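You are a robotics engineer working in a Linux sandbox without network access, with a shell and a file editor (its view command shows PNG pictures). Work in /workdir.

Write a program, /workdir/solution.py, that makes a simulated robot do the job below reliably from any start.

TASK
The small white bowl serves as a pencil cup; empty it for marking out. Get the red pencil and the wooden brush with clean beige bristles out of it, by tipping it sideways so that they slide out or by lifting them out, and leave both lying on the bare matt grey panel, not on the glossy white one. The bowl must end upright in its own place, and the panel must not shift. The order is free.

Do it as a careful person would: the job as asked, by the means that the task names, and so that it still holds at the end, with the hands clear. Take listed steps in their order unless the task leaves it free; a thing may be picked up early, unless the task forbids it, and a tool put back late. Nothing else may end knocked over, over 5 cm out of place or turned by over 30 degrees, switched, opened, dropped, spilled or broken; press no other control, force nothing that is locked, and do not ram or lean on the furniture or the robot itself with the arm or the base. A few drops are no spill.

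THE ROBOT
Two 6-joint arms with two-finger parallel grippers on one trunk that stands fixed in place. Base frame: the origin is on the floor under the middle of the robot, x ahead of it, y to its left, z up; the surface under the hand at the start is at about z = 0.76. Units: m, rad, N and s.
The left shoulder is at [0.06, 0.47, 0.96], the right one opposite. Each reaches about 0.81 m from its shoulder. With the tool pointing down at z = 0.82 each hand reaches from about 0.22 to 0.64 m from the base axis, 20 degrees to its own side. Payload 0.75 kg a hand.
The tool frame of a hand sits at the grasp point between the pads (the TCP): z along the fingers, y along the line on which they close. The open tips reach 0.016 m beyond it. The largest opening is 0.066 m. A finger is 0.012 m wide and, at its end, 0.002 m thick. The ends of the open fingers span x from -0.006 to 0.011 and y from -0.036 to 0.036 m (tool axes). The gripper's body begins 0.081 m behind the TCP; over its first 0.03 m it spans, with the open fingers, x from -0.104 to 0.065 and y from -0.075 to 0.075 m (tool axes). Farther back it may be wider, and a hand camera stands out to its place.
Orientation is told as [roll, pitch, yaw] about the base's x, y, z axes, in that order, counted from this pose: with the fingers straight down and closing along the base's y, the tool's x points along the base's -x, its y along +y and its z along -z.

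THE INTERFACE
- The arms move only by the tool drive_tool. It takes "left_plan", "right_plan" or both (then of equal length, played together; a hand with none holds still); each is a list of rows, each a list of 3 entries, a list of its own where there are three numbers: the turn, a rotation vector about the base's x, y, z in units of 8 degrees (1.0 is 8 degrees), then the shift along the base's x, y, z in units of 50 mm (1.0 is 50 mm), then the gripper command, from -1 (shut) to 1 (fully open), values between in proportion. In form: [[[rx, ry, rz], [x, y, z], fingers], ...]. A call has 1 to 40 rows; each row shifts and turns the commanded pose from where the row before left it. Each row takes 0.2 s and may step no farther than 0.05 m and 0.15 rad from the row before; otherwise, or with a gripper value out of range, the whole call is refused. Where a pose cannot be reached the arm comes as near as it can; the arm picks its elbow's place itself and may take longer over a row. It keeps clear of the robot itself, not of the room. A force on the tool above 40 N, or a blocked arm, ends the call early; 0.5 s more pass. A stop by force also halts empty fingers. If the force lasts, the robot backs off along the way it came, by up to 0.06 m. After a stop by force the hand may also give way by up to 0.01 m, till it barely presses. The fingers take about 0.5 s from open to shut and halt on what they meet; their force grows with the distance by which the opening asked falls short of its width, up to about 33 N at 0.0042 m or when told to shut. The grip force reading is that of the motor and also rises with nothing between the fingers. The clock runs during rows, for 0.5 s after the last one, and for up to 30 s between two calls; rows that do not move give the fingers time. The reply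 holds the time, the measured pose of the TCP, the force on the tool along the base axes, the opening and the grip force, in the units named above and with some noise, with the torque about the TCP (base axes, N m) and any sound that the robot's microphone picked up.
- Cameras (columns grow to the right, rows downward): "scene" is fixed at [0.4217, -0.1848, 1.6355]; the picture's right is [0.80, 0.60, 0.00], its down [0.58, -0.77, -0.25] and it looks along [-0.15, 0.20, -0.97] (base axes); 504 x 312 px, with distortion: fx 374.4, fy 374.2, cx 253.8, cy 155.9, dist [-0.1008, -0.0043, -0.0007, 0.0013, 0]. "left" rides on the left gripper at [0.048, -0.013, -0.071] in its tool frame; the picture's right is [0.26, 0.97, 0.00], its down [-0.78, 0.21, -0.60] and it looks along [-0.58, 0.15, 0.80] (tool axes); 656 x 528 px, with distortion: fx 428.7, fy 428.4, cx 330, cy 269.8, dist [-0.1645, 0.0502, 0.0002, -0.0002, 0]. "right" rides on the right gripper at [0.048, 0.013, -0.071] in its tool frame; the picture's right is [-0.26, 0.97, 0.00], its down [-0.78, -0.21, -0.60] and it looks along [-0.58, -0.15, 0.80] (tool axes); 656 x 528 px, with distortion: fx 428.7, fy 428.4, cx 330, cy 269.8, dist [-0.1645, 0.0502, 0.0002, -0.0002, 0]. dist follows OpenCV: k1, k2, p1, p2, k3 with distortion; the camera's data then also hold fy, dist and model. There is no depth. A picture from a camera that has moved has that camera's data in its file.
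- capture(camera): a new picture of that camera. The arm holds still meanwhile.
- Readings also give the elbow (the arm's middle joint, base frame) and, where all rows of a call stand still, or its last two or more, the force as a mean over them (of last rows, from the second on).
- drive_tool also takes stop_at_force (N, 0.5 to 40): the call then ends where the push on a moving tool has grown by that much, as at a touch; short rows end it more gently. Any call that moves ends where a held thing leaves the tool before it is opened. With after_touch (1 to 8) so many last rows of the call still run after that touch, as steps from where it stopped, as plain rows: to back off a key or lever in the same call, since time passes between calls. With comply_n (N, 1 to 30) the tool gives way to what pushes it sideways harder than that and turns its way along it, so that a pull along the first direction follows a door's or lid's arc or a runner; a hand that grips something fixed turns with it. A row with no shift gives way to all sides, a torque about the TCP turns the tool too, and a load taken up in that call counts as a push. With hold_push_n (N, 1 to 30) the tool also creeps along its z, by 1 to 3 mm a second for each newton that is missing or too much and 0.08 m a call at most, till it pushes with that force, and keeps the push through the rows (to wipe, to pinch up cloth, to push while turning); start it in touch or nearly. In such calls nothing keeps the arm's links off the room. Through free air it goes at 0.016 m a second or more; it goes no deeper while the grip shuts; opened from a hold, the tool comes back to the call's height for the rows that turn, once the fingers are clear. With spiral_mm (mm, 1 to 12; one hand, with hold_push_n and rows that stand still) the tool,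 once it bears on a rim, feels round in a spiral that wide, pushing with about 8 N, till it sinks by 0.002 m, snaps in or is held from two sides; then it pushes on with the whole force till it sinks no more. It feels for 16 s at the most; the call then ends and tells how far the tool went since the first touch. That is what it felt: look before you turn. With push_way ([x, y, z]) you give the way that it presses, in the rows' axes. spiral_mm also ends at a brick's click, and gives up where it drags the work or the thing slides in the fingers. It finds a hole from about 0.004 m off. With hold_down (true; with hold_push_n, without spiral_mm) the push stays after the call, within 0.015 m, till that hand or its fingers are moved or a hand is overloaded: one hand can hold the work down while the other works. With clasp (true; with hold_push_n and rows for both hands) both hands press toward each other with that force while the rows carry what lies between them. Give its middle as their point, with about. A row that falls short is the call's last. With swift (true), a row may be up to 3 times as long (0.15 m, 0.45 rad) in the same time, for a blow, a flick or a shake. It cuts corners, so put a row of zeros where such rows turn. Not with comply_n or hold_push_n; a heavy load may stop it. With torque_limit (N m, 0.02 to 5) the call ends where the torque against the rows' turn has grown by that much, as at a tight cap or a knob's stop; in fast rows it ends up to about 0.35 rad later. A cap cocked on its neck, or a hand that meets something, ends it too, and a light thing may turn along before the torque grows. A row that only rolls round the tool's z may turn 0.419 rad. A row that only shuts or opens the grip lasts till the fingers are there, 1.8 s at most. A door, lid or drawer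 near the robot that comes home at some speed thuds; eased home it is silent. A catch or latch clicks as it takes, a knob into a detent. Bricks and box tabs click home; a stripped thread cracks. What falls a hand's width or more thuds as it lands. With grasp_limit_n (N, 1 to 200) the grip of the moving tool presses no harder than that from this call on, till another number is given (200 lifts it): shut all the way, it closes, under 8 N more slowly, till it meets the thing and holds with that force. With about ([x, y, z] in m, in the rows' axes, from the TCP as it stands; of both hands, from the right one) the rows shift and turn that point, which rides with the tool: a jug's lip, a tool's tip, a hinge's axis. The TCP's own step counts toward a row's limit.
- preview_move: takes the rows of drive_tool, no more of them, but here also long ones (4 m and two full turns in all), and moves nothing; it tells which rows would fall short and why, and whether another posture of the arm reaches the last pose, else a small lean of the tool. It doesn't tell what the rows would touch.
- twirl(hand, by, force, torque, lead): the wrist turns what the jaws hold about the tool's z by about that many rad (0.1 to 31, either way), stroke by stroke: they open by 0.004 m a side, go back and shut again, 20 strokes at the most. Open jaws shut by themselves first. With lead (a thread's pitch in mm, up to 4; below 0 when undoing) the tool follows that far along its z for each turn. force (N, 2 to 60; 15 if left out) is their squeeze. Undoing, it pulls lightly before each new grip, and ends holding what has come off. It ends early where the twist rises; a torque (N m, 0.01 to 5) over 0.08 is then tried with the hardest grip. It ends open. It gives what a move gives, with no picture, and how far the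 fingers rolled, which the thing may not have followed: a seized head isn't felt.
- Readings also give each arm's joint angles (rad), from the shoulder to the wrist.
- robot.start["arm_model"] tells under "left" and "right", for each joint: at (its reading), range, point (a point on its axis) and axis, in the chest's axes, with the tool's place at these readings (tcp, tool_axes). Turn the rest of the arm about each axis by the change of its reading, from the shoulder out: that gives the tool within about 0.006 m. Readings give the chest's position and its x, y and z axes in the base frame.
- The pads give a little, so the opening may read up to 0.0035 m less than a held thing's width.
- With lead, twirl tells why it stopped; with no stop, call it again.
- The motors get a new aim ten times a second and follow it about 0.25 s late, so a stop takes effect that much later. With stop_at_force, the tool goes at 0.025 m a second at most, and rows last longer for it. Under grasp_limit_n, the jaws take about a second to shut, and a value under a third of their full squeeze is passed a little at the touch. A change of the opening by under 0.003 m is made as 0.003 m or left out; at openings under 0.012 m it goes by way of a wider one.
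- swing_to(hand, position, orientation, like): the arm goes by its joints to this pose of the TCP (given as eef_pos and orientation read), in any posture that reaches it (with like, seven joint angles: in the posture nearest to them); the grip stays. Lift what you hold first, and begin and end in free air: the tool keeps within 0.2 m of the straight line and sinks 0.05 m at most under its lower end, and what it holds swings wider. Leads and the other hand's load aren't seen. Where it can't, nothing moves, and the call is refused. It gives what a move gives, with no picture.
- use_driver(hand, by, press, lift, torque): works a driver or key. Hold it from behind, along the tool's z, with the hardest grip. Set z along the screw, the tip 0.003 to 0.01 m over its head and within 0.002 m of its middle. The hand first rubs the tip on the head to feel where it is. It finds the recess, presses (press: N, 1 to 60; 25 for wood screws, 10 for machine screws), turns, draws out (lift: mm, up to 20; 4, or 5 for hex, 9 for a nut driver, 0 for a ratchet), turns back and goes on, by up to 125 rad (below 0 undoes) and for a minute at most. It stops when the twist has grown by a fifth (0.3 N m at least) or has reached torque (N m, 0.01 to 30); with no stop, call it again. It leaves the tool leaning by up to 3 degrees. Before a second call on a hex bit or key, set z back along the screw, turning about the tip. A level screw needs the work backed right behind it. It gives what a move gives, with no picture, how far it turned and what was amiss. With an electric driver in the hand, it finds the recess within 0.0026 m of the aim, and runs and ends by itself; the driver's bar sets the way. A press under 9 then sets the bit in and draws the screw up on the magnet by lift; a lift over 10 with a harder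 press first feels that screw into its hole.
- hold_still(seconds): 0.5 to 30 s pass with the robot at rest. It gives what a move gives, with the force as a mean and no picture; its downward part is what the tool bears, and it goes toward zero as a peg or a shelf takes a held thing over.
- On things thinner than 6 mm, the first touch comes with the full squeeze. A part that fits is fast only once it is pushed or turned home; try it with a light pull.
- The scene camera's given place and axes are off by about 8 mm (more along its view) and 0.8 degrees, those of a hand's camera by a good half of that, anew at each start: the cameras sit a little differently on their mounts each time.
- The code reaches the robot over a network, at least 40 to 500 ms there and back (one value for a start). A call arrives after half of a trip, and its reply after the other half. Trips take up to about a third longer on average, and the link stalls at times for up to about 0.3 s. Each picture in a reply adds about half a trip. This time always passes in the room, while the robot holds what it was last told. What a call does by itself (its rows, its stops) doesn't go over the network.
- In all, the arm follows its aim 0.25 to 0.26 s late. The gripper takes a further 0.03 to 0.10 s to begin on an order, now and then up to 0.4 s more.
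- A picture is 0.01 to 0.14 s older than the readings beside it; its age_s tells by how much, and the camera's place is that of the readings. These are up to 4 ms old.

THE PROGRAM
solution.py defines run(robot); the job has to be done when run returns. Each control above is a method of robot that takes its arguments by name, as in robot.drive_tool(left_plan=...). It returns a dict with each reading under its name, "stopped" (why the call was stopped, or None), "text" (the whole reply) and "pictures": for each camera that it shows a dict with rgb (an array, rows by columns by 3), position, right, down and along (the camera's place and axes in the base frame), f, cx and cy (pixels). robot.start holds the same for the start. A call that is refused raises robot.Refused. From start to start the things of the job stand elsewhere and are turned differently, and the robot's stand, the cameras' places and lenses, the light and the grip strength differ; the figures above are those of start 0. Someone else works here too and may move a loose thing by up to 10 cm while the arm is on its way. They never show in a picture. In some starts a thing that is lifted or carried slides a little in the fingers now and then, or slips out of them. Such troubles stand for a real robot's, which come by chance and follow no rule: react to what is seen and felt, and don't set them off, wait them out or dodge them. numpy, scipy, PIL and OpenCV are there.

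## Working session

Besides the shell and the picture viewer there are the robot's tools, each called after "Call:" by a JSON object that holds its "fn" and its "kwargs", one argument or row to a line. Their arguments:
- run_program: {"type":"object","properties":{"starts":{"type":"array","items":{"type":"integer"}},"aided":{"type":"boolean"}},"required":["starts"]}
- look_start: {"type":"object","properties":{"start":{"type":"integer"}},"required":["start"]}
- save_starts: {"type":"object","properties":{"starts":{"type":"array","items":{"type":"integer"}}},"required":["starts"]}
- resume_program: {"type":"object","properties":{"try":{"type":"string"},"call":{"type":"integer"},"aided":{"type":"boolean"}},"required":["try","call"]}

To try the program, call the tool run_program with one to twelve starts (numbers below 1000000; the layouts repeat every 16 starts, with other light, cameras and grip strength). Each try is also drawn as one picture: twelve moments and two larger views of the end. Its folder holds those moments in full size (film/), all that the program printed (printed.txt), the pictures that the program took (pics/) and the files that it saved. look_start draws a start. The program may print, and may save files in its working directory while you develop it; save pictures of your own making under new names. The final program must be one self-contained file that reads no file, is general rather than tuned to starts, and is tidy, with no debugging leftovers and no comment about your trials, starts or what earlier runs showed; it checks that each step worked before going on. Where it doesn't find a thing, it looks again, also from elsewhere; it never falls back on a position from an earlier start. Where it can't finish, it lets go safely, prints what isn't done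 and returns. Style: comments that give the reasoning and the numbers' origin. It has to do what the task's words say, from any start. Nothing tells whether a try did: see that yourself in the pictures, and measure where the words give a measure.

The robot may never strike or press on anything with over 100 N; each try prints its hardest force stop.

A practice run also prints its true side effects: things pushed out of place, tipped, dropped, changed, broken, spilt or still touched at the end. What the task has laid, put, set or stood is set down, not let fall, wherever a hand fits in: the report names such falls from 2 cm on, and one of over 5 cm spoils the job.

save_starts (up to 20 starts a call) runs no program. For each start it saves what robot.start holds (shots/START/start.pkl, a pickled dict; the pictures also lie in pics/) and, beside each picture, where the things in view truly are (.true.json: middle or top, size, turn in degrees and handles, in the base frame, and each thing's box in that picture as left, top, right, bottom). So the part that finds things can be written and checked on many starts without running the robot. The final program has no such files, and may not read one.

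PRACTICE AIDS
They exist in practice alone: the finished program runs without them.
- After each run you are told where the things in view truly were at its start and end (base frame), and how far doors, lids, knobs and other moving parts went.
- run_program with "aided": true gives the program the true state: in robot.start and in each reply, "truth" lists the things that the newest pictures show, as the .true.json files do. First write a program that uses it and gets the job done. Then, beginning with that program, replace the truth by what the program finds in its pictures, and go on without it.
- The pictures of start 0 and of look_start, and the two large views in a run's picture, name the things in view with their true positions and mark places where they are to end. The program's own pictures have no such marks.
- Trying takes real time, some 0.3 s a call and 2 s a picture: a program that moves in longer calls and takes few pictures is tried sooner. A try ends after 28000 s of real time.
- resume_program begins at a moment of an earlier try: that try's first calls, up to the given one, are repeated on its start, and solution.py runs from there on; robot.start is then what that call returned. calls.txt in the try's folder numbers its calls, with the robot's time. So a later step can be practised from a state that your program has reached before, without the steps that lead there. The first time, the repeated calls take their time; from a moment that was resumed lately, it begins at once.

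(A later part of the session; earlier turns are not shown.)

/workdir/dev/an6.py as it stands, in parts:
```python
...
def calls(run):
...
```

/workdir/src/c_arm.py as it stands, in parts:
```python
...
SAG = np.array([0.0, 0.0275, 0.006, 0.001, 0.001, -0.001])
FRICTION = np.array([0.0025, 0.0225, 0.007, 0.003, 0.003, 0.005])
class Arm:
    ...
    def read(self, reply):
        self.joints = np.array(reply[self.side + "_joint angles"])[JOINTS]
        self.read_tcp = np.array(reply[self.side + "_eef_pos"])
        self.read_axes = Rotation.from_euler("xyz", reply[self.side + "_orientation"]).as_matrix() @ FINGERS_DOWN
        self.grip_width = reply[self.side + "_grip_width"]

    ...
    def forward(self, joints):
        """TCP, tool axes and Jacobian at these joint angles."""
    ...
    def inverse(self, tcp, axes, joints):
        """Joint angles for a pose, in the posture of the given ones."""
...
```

```bash
cd /workdir && cat > dev/an9.py <<'EOF'
exec(open('dev/an6.py').read().split("if __name__")[0])
import glob
out=[]
for run in sorted(glob.glob('runs/009_*')):
    run=run[5:]; prev={}; way={s:np.ones(6) for s in('left','right')}; ok={'left':False,'right':False}
    for n,s,a,q0,qs,r,rows in calls(run):
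        qq=np.vstack([prev.get(s,q0),qs]); prev[s]=qs[-1]
        for j in range(6):
            d=np.diff(qq[:,j]); k=np.flatnonzero(np.abs(d)>0.003)
            if len(k): way[s][j]=np.sign(d[k[-1]])
        if n<5 or a.read_tcp[2]>0.97: continue
        off=a.inverse(a.read_tcp,a.read_axes,a.joints)-qs[-1]; res=off-(SAG-way[s]*FRICTION); J=a.forward(a.joints)[2]
        out.append(res)
        if run in sys.argv[1:]: print(run[4:],n,s[0],len(rows),way[s].astype(int),'cmd dq',(qq[-1]-qq[0])*1e3,'res',res*1e3,'cart',(J@res)*1e3,'el',round(a.joints[2],2))
out=np.array(out); print(len(out),out.mean(0)*1e3,out.std(0)*1e3); print(np.corrcoef(out.T)*10)
EOF
python dev/an9.py 009_start0 009_start1
```

```text
start0 6 l 27 [ 1  1 -1 -1  1  1] cmd dq [ 1260.3  1077.5 -1175.5   -50.9  -123.4  1152.5] res [-1.9 -0.6 12.0 -1.6 -9.7  2.1] cart [ 1.1  1.2 -3.3  1.9 -0.5  3.3] el 0.97
start0 8 l 2 [ 1 -1  1  1  1 -1] cmd dq [  3.9 -59.8  36.4  51.8   5.1 -10.8] res [  0.7   6.4 -12.4  -3.7   8.7   1.1] cart [ 0.5 -0.7  0.1  3.7 -2.4  0.1] el 0.97
start0 10 l 19 [-1  1 -1 -1  1 -1] cmd dq [ -740.1  -168.8   283.3    10.5   202.7 -2270.0] res [ 1.3 -1.0 -1.2 -1.2  3.1  4.2] cart [-0.4 -0.2  0.8  1.7  0.1  2.7] el 1.28
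start0 12 l 3 [ 1  1 -1  1  1  1] cmd dq [  54.7  148.9 -152.1    8.0    2.3   59.4] res [  1.0 -11.0  20.1  -0.9  -3.8   6.8] cart [-3.5  1.8 -0.2  4.0  3.9  5.7] el 1.15
start0 14 l 4 [ 1 -1  1  1 -1  1] cmd dq [  61.6 -238.2  337.7    3.1 -137.8   58.3] res [ 6.9 -2.0 -6.3 -3.9  2.6 11.8] cart [-0.4 -2.7  2.7  0.1 -6.8  3.7] el 1.44
start0 16 l 7 [-1  1  1  1 -1 -1] cmd dq [-58.4 199.9 -80.6  43.3 -99.9  -4.6] res [-1.0  3.8 -9.7 -0.0  2.8 -0.3] cart [ 2.0 -0.7  0.8 -1.7 -2.6  0.5] el 1.36
start0 18 l 5 [ 1  1  1  1 -1  1] cmd dq [ 11.1  23.1  19.3   2.0 -39.0  14.8] res [ 1.0  1.2  0.2 -1.6 -4.1 -1.2] cart [ 0.4 -0.5 -0.7 -0.2 -3.1 -2.6] el 1.39
start0 19 l 4 [ 1  1  1  1 -1  1] cmd dq [  0.3  23.6   3.5   2.0 -28.0  -0.4] res [ 2.3 -0.2  5.1 -1.6 -7.6  5.1] cart [-0.6 -0.6 -1.3  0.1 -3.0  2.6] el 1.4
start0 20 l 3 [-1  1  1  1 -1 -1] cmd dq [ -8.2  12.3  -1.9   0.4  -9.4 -15.9] res [-0.9 -1.9  8.5 -0.3 -9.0 -4.9] cart [-0.3  0.9 -1.3 -1.1 -2.5 -3.5] el 1.4
start0 21 l 1 [-1  1  1  1 -1 -1] cmd dq [-0.0 -0.1  0.1  0.0 -0.0 -0.0] res [ -0.9  -1.9  10.0  -0.2 -10.5  -4.9] cart [-0.5  1.0 -1.7 -1.1 -2.5 -3.5] el 1.4
start0 22 l 7 [-1 -1 -1  1  1  1] cmd dq [  -0.8 -100.9  -55.8   -2.8  103.7   17.8] res [-0.5 -0.3 -2.9  2.2  2.1 -0.0] cart [ 0.3 -0.4  1.0 -2.3  0.3  1.1] el 1.35
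start0 23 l 28 [ 1  1 -1 -1  1  1] cmd dq [ 686.4  441.4 -702.2 -361.7  187.1 2248.1] res [ -0.9 -10.9  22.9   3.8  -8.6   2.6] cart [-0.9  2.1 -0.8  1.7  4.9  1.3] el 0.67
start0 25 l 4 [ 1  1  1 -1 -1  1] cmd dq [  -0.0   43.9  103.9   -8.6 -134.1   39.5] res [  0.2  14.3 -25.7   7.6  17.2  -6.2] cart [-1.0 -1.1 -1.2  4.7  7.8  0.0] el 0.71
start0 26 l 4 [ 1  1  1 -1 -1  1] cmd dq [  0.6   5.7  36.8  -9.3 -43.3  15.1] res [ 1.1 10.3 -9.0 -0.7  6.8  0.9] cart [-0.6  0.4 -3.4  7.4  1.2  1.6] el 0.76
start0 27 l 4 [ 1  1 -1  1 -1  1] cmd dq [ -1.3  16.0 -20.3  11.2 -14.8  -0.8] res [ 2.3  4.5 -4.1  0.3  4.1  4.0] cart [-1.4 -0.1 -1.5  3.0  1.4  2.7] el 0.76
start0 28 l 3 [ 1  1 -1  1 -1  1] cmd dq [-1.4 13.5 -4.0 -2.8 -7.2  0.2] res [ 4.2  6.0 -8.2  3.8  3.6  3.9] cart [-2.8 -1.5 -1.3 -1.0  3.7  1.5] el 0.76
start0 29 l 1 [ 1  1 -1  1 -1  1] cmd dq [ 0.0 -0.0  0.0 -0.0 -0.0  0.0] res [ 4.0  7.0 -8.8  4.7 -0.1  5.4] cart [-2.7 -2.2 -1.7 -4.8  3.9  2.3] el 0.76
start0 30 l 6 [ 1 -1 -1  1  1  1] cmd dq [ 18.6 -93.0   0.2   0.4  63.6   4.1] res [  0.9   7.4 -10.0   5.8   6.6   0.2] cart [-1.4 -0.5 -1.8  2.0  6.2  2.3] el 0.75
start0 31 l 5 [ 1 -1 -1  1  1 -1] cmd dq [   0.9  -89.6 -116.6   16.9  201.7  -69.4] res [  4.5 -11.0  22.2  -4.4  -8.0   3.1] cart [-2.3  1.2 -0.1  3.6 -3.2 -3.9] el 0.67
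start0 34 l 28 [ 1  1 -1 -1  1  1] cmd dq [ 1241.8  1013.3 -1127.2    -4.3  -126.1  1041.7] res [ 3.1 -3.7 10.5 -1.5 -1.1  4.0] cart [-2.1  1.4 -1.4  5.5  1.3  0.7] el 1.0
start0 36 l 19 [-1  1 -1 -1  1 -1] cmd dq [ -685.9  -301.5   433.8    20.0   145.6 -2073.7] res [ 1.5 -1.6 -0.1 -4.2 -1.8  6.8] cart [ 0.4 -0.1  0.7  1.9 -5.1  4.4] el 1.43
start0 38 l 3 [ 1  1 -1  1 -1  1] cmd dq [  49.9  144.2 -129.9    7.8  -21.3   54.1] res [-3.0  4.4 -3.6 -2.7  0.8 -2.0] cart [ 1.6  1.3 -1.1  3.0 -0.1  0.4] el 1.29
start0 40 l 4 [ 1 -1  1  1 -1  1] cmd dq [  74.4 -210.8  284.4    3.6 -106.3   70.9] res [-2.7 -5.7 -3.5  0.7 -2.7 -4.6] cart [ 2.1 -0.3  3.5 -8.1 -9.0 -1.6] el 1.57
start0 42 l 11 [-1  1  1 -1 -1  1] cmd dq [ 109.6  534.2 -588.4 -142.2  252.9  202.8] res [-0.1 -0.2  1.5 -2.0 -5.4  3.7] cart [ 0.8 -0.2 -0.4 -1.5 -4.9  2.7] el 0.98
start0 44 l 4 [ 1  1  1 -1 -1  1] cmd dq [  9.2   2.3  46.9   2.3 -40.9   4.9] res [-0.5  4.7 -9.2 -4.9  3.9  5.9] cart [ 1.7 -0.0  0.1  3.3 -5.1  5.2] el 1.02
start0 45 l 4 [ 1  1  1 -1 -1  1] cmd dq [ -2.3   6.8  35.6   1.1 -47.3  -1.1] res [  3.1   5.5 -11.3  -5.9   8.6   7.7] cart [ 0.4 -1.0  0.4  6.5 -3.9  3.4] el 1.05
start0 46 l 3 [-1  1  1 -1 -1  1] cmd dq [ -8.9   2.2  16.8   0.5 -22.5  -0.6] res [  0.2   3.8   8.6  -5.5 -10.8   7.4] cart [-0.1  1.4 -4.3  4.9 -3.7  3.9] el 1.09
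start0 47 l 1 [-1  1  1 -1 -1  1] cmd dq [ 0.0  0.0 -0.0  0.0  0.0 -0.0] res [ 0.3  4.9  7.1 -6.7 -7.4  7.8] cart [-0.2  1.8 -4.3  7.8 -2.6  4.1] el 1.09
start0 48 l 7 [-1 -1 -1 -1  1 -1] cmd dq [  -1.0 -101.8  -52.6    1.5  104.4  -21.8] res [-0.8  2.0 -1.0 -6.8 -3.7  0.7] cart [ 1.8  0.6 -0.8  2.6 -6.6 -0.7] el 1.04
start0 49 l 13 [ 1 -1  1  1 -1 -1] cmd dq [ 219.7 -231.1  371.4  231.1 -336.1 -415.4] res [ -0.3 -14.5  16.0   1.1  -8.4  -2.4] cart [-1.0  1.7  2.7 -6.4 -3.4 -0.7] el 1.41
start0 50 l 2 [ 1 -1 -1 -1  1  1] cmd dq [ -0.3 -55.9 -49.6  -9.2  89.7  19.6] res [ 1.1 -7.7  1.2 -4.4 -2.1  6.2] cart [ 0.5 -0.2  3.3 -4.5 -7.8  4.0] el 1.36
start0 53 r 19 [ 1  1 -1  1  1  1] cmd dq [1058.4  697.0 -605.1    0.7  -47.4 1098.1] res [ 0.2 -6.3  7.1  1.8  0.1 -2.2] cart [-1.3 -1.5  0.7  0.1  2.0  1.9] el 1.52
start0 55 r 2 [ 1 -1  1  1  1 -1] cmd dq [  5.6 -93.7  83.3  30.3  -0.9  -2.5] res [ 2.3 -3.3 -7.4 -5.4  1.0 -3.0] cart [ 1.0  1.6  3.5  5.9 -9.3  6.8] el 1.58
start0 57 r 11 [ 1  1 -1 -1  1 -1] cmd dq [  77.8  317.2 -297.4    2.6    8.1 -972.3] res [ 0.5 -2.9  7.5 -3.5 -2.4  3.9] cart [-0.2 -1.5 -0.8 -3.6 -2.2 -2.5] el 1.31
start0 59 r 2 [ 1  1  1 -1 -1  1] cmd dq [ 70.4  24.9  63.7   2.0 -82.9  77.3] res [ 0.5  8.2 -9.3 -4.7  2.5  0.3] cart [ 1.1  1.3 -1.5 -2.9 -3.6  1.9] el 1.34
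start0 61 r 4 [-1 -1  1 -1 -1 -1] cmd dq [-127.3  -77.6   56.5   -7.9  -20.0 -132.3] res [ 3.0 -2.0 -3.5 -2.7 -0.8  2.0] cart [-0.2  1.6  1.9  4.3 -5.1  2.0] el 1.4
start0 63 r 8 [ 1  1  1  1 -1  1] cmd dq [  26.8  348.5 -294.6    7.1   -4.4   48.2] res [ 1.5 -0.4 -1.7  2.5  1.6  4.9] cart [-1.1  0.8  0.7  1.3  1.9 -4.2] el 1.11
start0 65 r 4 [ 1  1  1  1 -1  1] cmd dq [  1.6  20.5  13.3  -2.0 -37.5  -1.7] res [ 0.8  0.9 -1.1  1.0  5.8  7.6] cart [-1.0 -0.6 -0.2 -4.8  3.4 -7.0] el 1.12
start0 66 r 4 [ 1  1  1  1 -1  1] cmd dq [  1.7  22.7   6.7   0.4 -33.1  -2.7] res [-0.2 -1.2  3.4  1.9 -3.9  5.1] cart [-0.2 -0.0 -0.2  2.1  0.7 -6.3] el 1.14
start0 67 r 3 [ 1  1 -1  1 -1  1] cmd dq [ -0.3  11.8 -17.3   0.6  -1.6  -1.2] res [ 0.7 -6.5 -3.3 -0.2  7.4  9.8] cart [ 0.0  0.9  4.4  1.8 -1.2 -8.8] el 1.13
start0 68 r 1 [ 1  1 -1  1 -1  1] cmd dq [ 0.0  0.0 -0.0 -0.0  0.0  0.0] res [-3.9 -7.7 -0.7 -5.0  2.5 10.0] cart [  3.2  -0.3   4.3   3.0  -6.7 -11.7] el 1.13
start0 69 r 9 [-1 -1 -1 -1  1  1] cmd dq [  -4.2 -138.5  -42.5   -7.6  138.4    6.3] res [-3.4 -1.8 -0.1 -2.6  1.3  0.4] cart [ 2.1 -1.0  1.0 -0.6 -2.5 -2.9] el 1.09
start0 70 r 16 [-1 -1  1 -1 -1  1] cmd dq [-293.6 -380.9  538.6   -6.8 -145.3  813.1] res [  0.2  -2.3 -10.5  -5.8   5.0  -1.5] cart [ 2.5  1.3  3.8  2.1 -9.1  4.3] el 1.6
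start0 72 r 6 [-1  1  1  1 -1 -1] cmd dq [   0.0  145.0   58.2    8.4 -158.2  -14.8] res [-3.8 -4.6  0.6 -0.1  1.1  1.9] cart [ 1.4 -1.0  1.9  1.9 -2.0 -5.7] el 1.67
start0 73 r 5 [ 1  1  1  1 -1 -1] cmd dq [  9.0  34.0   7.7   0.5 -38.8  -4.4] res [ 1.0 -1.1  2.0  0.1 -1.4 -0.3] cart [-0.5  0.1  0.0  0.4 -0.3  1.2] el 1.68
start0 74 r 4 [-1  1  1  1 -1 -1] cmd dq [-10.0  16.0   3.2   1.0 -21.6   1.6] res [ 0.1  3.1 -0.9 -2.5 -1.6 -1.4] cart [ 0.4 -0.2 -1.2 -1.8 -1.0  3.0] el 1.68
start0 75 r 3 [-1  1  1  1 -1  1] cmd dq [  1.9   7.4   4.9   1.4 -12.7  14.1] res [-4.5  1.7 -2.2  6.0 -1.8 -4.5] cart [ 1.4 -0.0 -0.2  5.0  1.8 -3.9] el 1.68
start0 76 r 1 [-1  1  1  1 -1  1] cmd dq [ 0.0 -0.0  0.0 -0.0 -0.0  0.0] res [-3.9  1.7 -1.2  5.7  0.8 -3.7] cart [ 0.6 -0.5 -0.4  2.2  4.1 -3.8] el 1.68
start0 77 r 7 [ 1 -1 -1 -1  1  1] cmd dq [   8.7 -105.7  -27.1  -13.2   83.2    1.6] res [-1.8 -7.1 -3.0  1.4  3.3  0.4] cart [ 1.4  0.7  3.9  5.8 -3.7 -2.9] el 1.67
start0 78 r 4 [ 1 -1 -1 -1  1  1] cmd dq [  -1.8 -135.4  -98.2   -1.3  226.8    6.3] res [ -1.4 -12.6   8.1   1.0  -8.4  -2.7] cart [ 0.2 -0.4  3.3 10.1 -8.2  0.7] el 1.58
start1 6 r 11 [ 1  1 -1 -1 -1 -1] cmd dq [ 693.1  352.6 -141.3   -6.1 -186.2 -114.8] res [-7.6 -4.0  2.6 -3.4 -6.1 -3.4] cart [ 2.3 -2.1  0.6  2.2 -7.7 -2.9] el 2.0
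start1 8 r 1 [ 1  1 -1 -1  1  1] cmd dq [ 56.5  47.8 -58.0 -23.6  43.9  74.9] res [-1.9 -4.6  2.2 -4.5 -3.7 -0.7] cart [ 1.1 -1.0  1.0  1.1 -7.3  0.5] el 1.94
start1 10 r 11 [ 1  1 -1  1  1 -1] cmd dq [  129.8   752.2 -1154.8    11.6   319.4  -513.5] res [-2.0 -5.0  5.5 -0.5  4.7 -3.5] cart [-0.3 -2.3  1.1 -4.4  2.9  1.4] el 0.78
start1 12 r 4 [ 1 -1  1 -1 -1  1] cmd dq [  69.0  -80.2  211.2  -12.3 -253.8   83.2] res [  0.2   3.4 -16.7  -5.5  13.3   5.7] cart [ 1.5  0.3  3.2 -2.6 -3.9 -5.2] el 0.96
start1 14 r 4 [-1  1 -1  1 -1 -1] cmd dq [-100.2   82.8  -63.5   26.1  -77.1 -110.1] res [-1.9  4.6 -7.4  0.5 11.0 -1.0] cart [ 0.3 -1.2 -0.7 -5.9  5.7 -1.0] el 0.92
start1 16 r 8 [ 1  1 -1  1 -1  1] cmd dq [ -46.7  170.8  -98.1  303.6 -104.8 -276.4] res [-2.7 -2.2  6.4 -4.6 -0.3  1.1] cart [ 0.9 -2.6 -1.1 -6.0 -0.1 -2.8] el 0.84
start1 18 r 5 [ 1  1 -1  1 -1 -1] cmd dq [  9.3  43.9 -36.3  15.0 -20.0 -17.9] res [-0.4 -3.2  9.4 -2.5 -2.4  1.0] cart [-0.5 -1.6 -1.3 -4.6  1.2 -1.5] el 0.8
start1 19 r 4 [ 1  1 -1  1 -1  1] cmd dq [  5.3  41.3 -35.5  -2.0  -7.4  14.7] res [ 0.4 -3.6 10.3 -0.4 -8.3  1.9] cart [-0.3 -0.4 -0.9  0.2 -0.8 -3.8] el 0.77
start1 20 r 3 [ 1  1 -1  1  1  1] cmd dq [  1.2  18.8 -20.7  -2.8  11.6   2.8] res [-0.3  1.0  2.4  1.0 -0.3  2.6] cart [-0.5 -0.5 -1.4 -1.7  3.9 -3.0] el 0.74
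start1 21 r 1 [ 1  1 -1  1  1  1] cmd dq [ 0.0  0.0 -0.0 -0.0  0.0  0.0] res [ 1.6  0.5  2.0 -2.8 -0.1  6.5] cart [-0.9 -0.1 -1.1 -3.7  2.1 -3.8] el 0.74
start1 22 r 7 [ 1 -1 -1 -1  1  1] cmd dq [  1.7 -94.7 -65.1 -25.4 109.2  40.4] res [  3.9  12.7 -15.3  -9.7  12.7  11.3] cart [ -1.2   0.1  -3.8 -13.4   3.9  -2.2] el 0.66
start1 23 r 16 [-1 -1  1 -1 -1  1] cmd dq [-178.7 -648.2 1081.7 -299.9 -205.1  611.2] res [  4.5 -15.2   0.1  -6.4   3.5  10.6] cart [ -0.1   1.0   6.5   3.2 -12.4  -3.0] el 1.74
start1 25 r 6 [ 1  1  1  1 -1 -1] cmd dq [   0.0  145.4   51.1    4.8 -151.5   -8.0] res [ 6.7 -2.2 -7.2  3.1  6.4 -0.8] cart [-0.6  3.8  2.7  3.7 -1.0  5.6] el 1.78
start1 26 r 5 [ 1  1  1  1 -1 -1] cmd dq [ -1.9  34.1  14.9  -2.4 -46.8   2.1] res [ 5.5 -2.2 -0.7  6.1 -0.1 -6.2] cart [-1.4  3.0  1.1  5.2  0.1  7.7] el 1.81
start1 27 r 4 [ 1  1  1 -1 -1  1] cmd dq [  1.1  20.5  -2.6 -10.6 -17.2  16.4] res [ 4.4 -3.1  2.8 -1.1  4.1  2.7] cart [-2.2  0.5  0.6 -2.8  2.6  2.5] el 1.81
start1 28 r 3 [ 1  1  1  1 -1 -1] cmd dq [  1.2  12.7  -1.0  12.9 -17.8 -18.8] res [ 3.0 -0.6  3.2  3.7  3.8 -3.8] cart [-2.6  0.3 -0.5 -1.9  6.7  4.2] el 1.81
start1 29 r 1 [ 1  1  1  1 -1 -1] cmd dq [-0.0  0.0 -0.0  0.0  0.0 -0.0] res [ 2.5  0.0  3.4  5.9 -3.7 -5.7] cart [-1.6  1.2 -0.7  3.4  2.1  4.2] el 1.81
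start1 30 r 7 [ 1 -1 -1 -1  1  1] cmd dq [  -0.1 -113.6  -19.6  -10.0   77.9   14.4] res [  1.6 -13.2   4.8   5.3  -1.7  -3.2] cart [-0.6  1.4  4.5  9.1 -5.7  1.5] el 1.8
start1 31 r 4 [-1 -1 -1  1  1 -1] cmd dq [  -3.4 -154.5  -88.2    6.8  232.6   -5.9] res [ -1.5 -12.4   1.7   0.8  -2.4  -3.8] cart [  0.7  -0.1   4.9   8.1 -10.3   2.0] el 1.71
start1 34 r 11 [ 1  1 -1 -1 -1 -1] cmd dq [ 708.5  369.8 -161.7  -27.1 -155.1  -89.5] res [  2.9 -12.6   8.9  -5.2  -3.0   6.3] cart [-1.5 -1.3  1.7  0.7 -8.4 -1.4] el 1.98
start1 36 r 11 [ 1  1 -1  1  1 -1] cmd dq [  198.2   721.5 -1082.2    17.4   284.7  -513.9] res [  1.8  13.5 -17.8  -1.2   4.4   2.5] cart [ 1.0  2.5 -2.0 -0.7 -0.8 -0.7] el 0.87
start1 38 r 3 [ 1  1 -1  1 -1  1] cmd dq [ 70.7 104.8 -75.7  -2.7 -33.9  81.4] res [  0.3   8.7 -17.9   2.0  14.2   0.5] cart [-0.2  0.8  0.5 -2.9  4.4 -0.5] el 0.8
start1 40 r 3 [-1  1 -1  1 -1 -1] cmd dq [ -96.4   57.9  -91.1   10.6  -55.4 -103.0] res [ 0.3  3.8 -1.1 -0.4  3.0 -1.5] cart [-0.5 -0.4 -2.0 -4.8  3.2  1.8] el 0.72
start1 42 r 7 [ 1  1 -1  1 -1  1] cmd dq [ -34.6   68.7   95.8  228.2 -214.6 -206.6] res [ -0.6  10.3 -17.7  -2.5  14.5  -0.7] cart [ 0.6 -0.2 -1.0 -6.2  2.9  3.6] el 0.8
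start1 44 r 4 [ 1  1 -1  1 -1 -1] cmd dq [  7.3  26.6  -0.1   9.1 -35.8  -2.5] res [ -2.0   8.4 -15.8  -0.1   3.8  -2.0] cart [ 2.4  0.9 -0.1  2.9 -2.9  0.7] el 0.8
start1 45 r 4 [ 1  1 -1  1 -1 -1] cmd dq [  7.8  33.3 -23.3  -1.6  -5.2 -15.0] res [-1.1  7.6 -7.7  1.7  4.3 -4.2] cart [ 0.3 -0.1 -2.2 -1.7  2.9  3.5] el 0.79
start1 46 r 3 [ 1  1 -1  1 -1  1] cmd dq [  1.1  20.0 -20.9  -1.6  -4.6  21.3] res [-0.2  2.2  5.0  3.2 -3.0 -1.4] cart [-1.0 -0.5 -2.8 -1.3  4.7 -0.2] el 0.78
start1 47 r 1 [ 1  1 -1  1 -1  1] cmd dq [ 0.0 -0.0  0.0  0.0 -0.0 -0.0] res [ 0.4  2.4  3.9  1.6 -3.7  0.0] cart [-0.8 -0.2 -2.6 -1.2  2.8 -0.8] el 0.78
start1 48 r 7 [ 1 -1 -1 -1  1  1] cmd dq [  0.8 -92.7 -63.4 -16.7 114.0  25.4] res [ 1.9 -0.5 15.6  1.8 -8.9 -1.1] cart [-2.2 -0.5 -4.5 -3.8  4.9  0.8] el 0.73
start1 49 r 16 [-1 -1  1 -1 -1  1] cmd dq [-120.7 -664.7 1112.2 -242.4 -205.6  796.1] res [  5.4 -11.7  -0.2  -6.0   1.2   7.6] cart [ -0.1   1.4   4.7   3.5 -11.6   0.8] el 1.81
start1 51 r 5 [ 1  1  1  1 -1  1] cmd dq [   0.0  148.1   50.0    3.1 -153.1    5.2] res [ 4.3 -5.6 -0.9  2.2 -2.1  4.3] cart [-0.2  2.6  2.4  7.1 -5.3 -1.4] el 1.86
start1 52 r 5 [ 1  1  1  1 -1 -1] cmd dq [  0.6  38.2   9.3  -2.6 -38.4 -13.5] res [ 2.7  1.3 -1.5  5.4 -3.7 -5.8] cart [-0.4  2.2 -0.2  5.7  0.1  4.8] el 1.87
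start1 53 r 3 [ 1  1  1 -1 -1  1] cmd dq [  0.5  15.7   3.5  -9.1 -25.2  21.3] res [ 1.8  4.3 -4.6 -0.9  5.5 -1.8] cart [-0.3  0.5 -0.7 -4.0  3.4  4.1] el 1.87
start1 54 r 3 [ 1  1  1  1 -1 -1] cmd dq [  2.6   9.2   5.2  11.2 -22.3 -13.7] res [ 0.2  5.3 -9.4  0.4  4.3 -5.9] cart [ 1.5  1.5 -0.1  0.1  0.4  5.7] el 1.87
start1 55 r 1 [ 1  1  1  1 -1 -1] cmd dq [-0.0 -0.0  0.0  0.0 -0.0 -0.0] res [ 0.2  4.8 -7.2  0.4 -3.4 -5.8] cart [ 2.0  2.0 -0.4  4.3 -3.9  5.7] el 1.87
start1 56 r 6 [ 1 -1 -1  1  1 -1] cmd dq [   0.4 -105.4  -35.7    0.5   93.8    1.5] res [  3.4 -14.3   6.3  -1.6 -10.7  -4.5] cart [  0.4   2.0   4.3  11.9 -14.3   9.2] el 1.86
start1 57 r 4 [ 1 -1 -1  1  1 -1] cmd dq [  -1.6 -161.1  -87.6    2.8  229.9  -12.8] res [  4.8 -10.9  11.3   1.4 -15.3  -0.4] cart [ -1.5   1.6   1.3  11.2 -10.0   5.0] el 1.78
208 [ 0.9 -0.5  0.1 -1.6  0.2  2.0] [ 2.5  7.0  8.6  3.8  6.0  5.0]
[[10.0 -0.5 -0.2 -2.1  0.6  3.8]
 [-0.5 10.0 -5.3 -1.5  4.0  0.6]
 [-0.2 -5.3 10.0  0.3 -8.1 -1.0]
 [-2.1 -1.5  0.3 10.0 -0.1 -5.3]
 [ 0.6  4.0 -8.1 -0.1 10.0  1.3]
 [ 3.8  0.6 -1.0 -5.3  1.3 10.0]]
```

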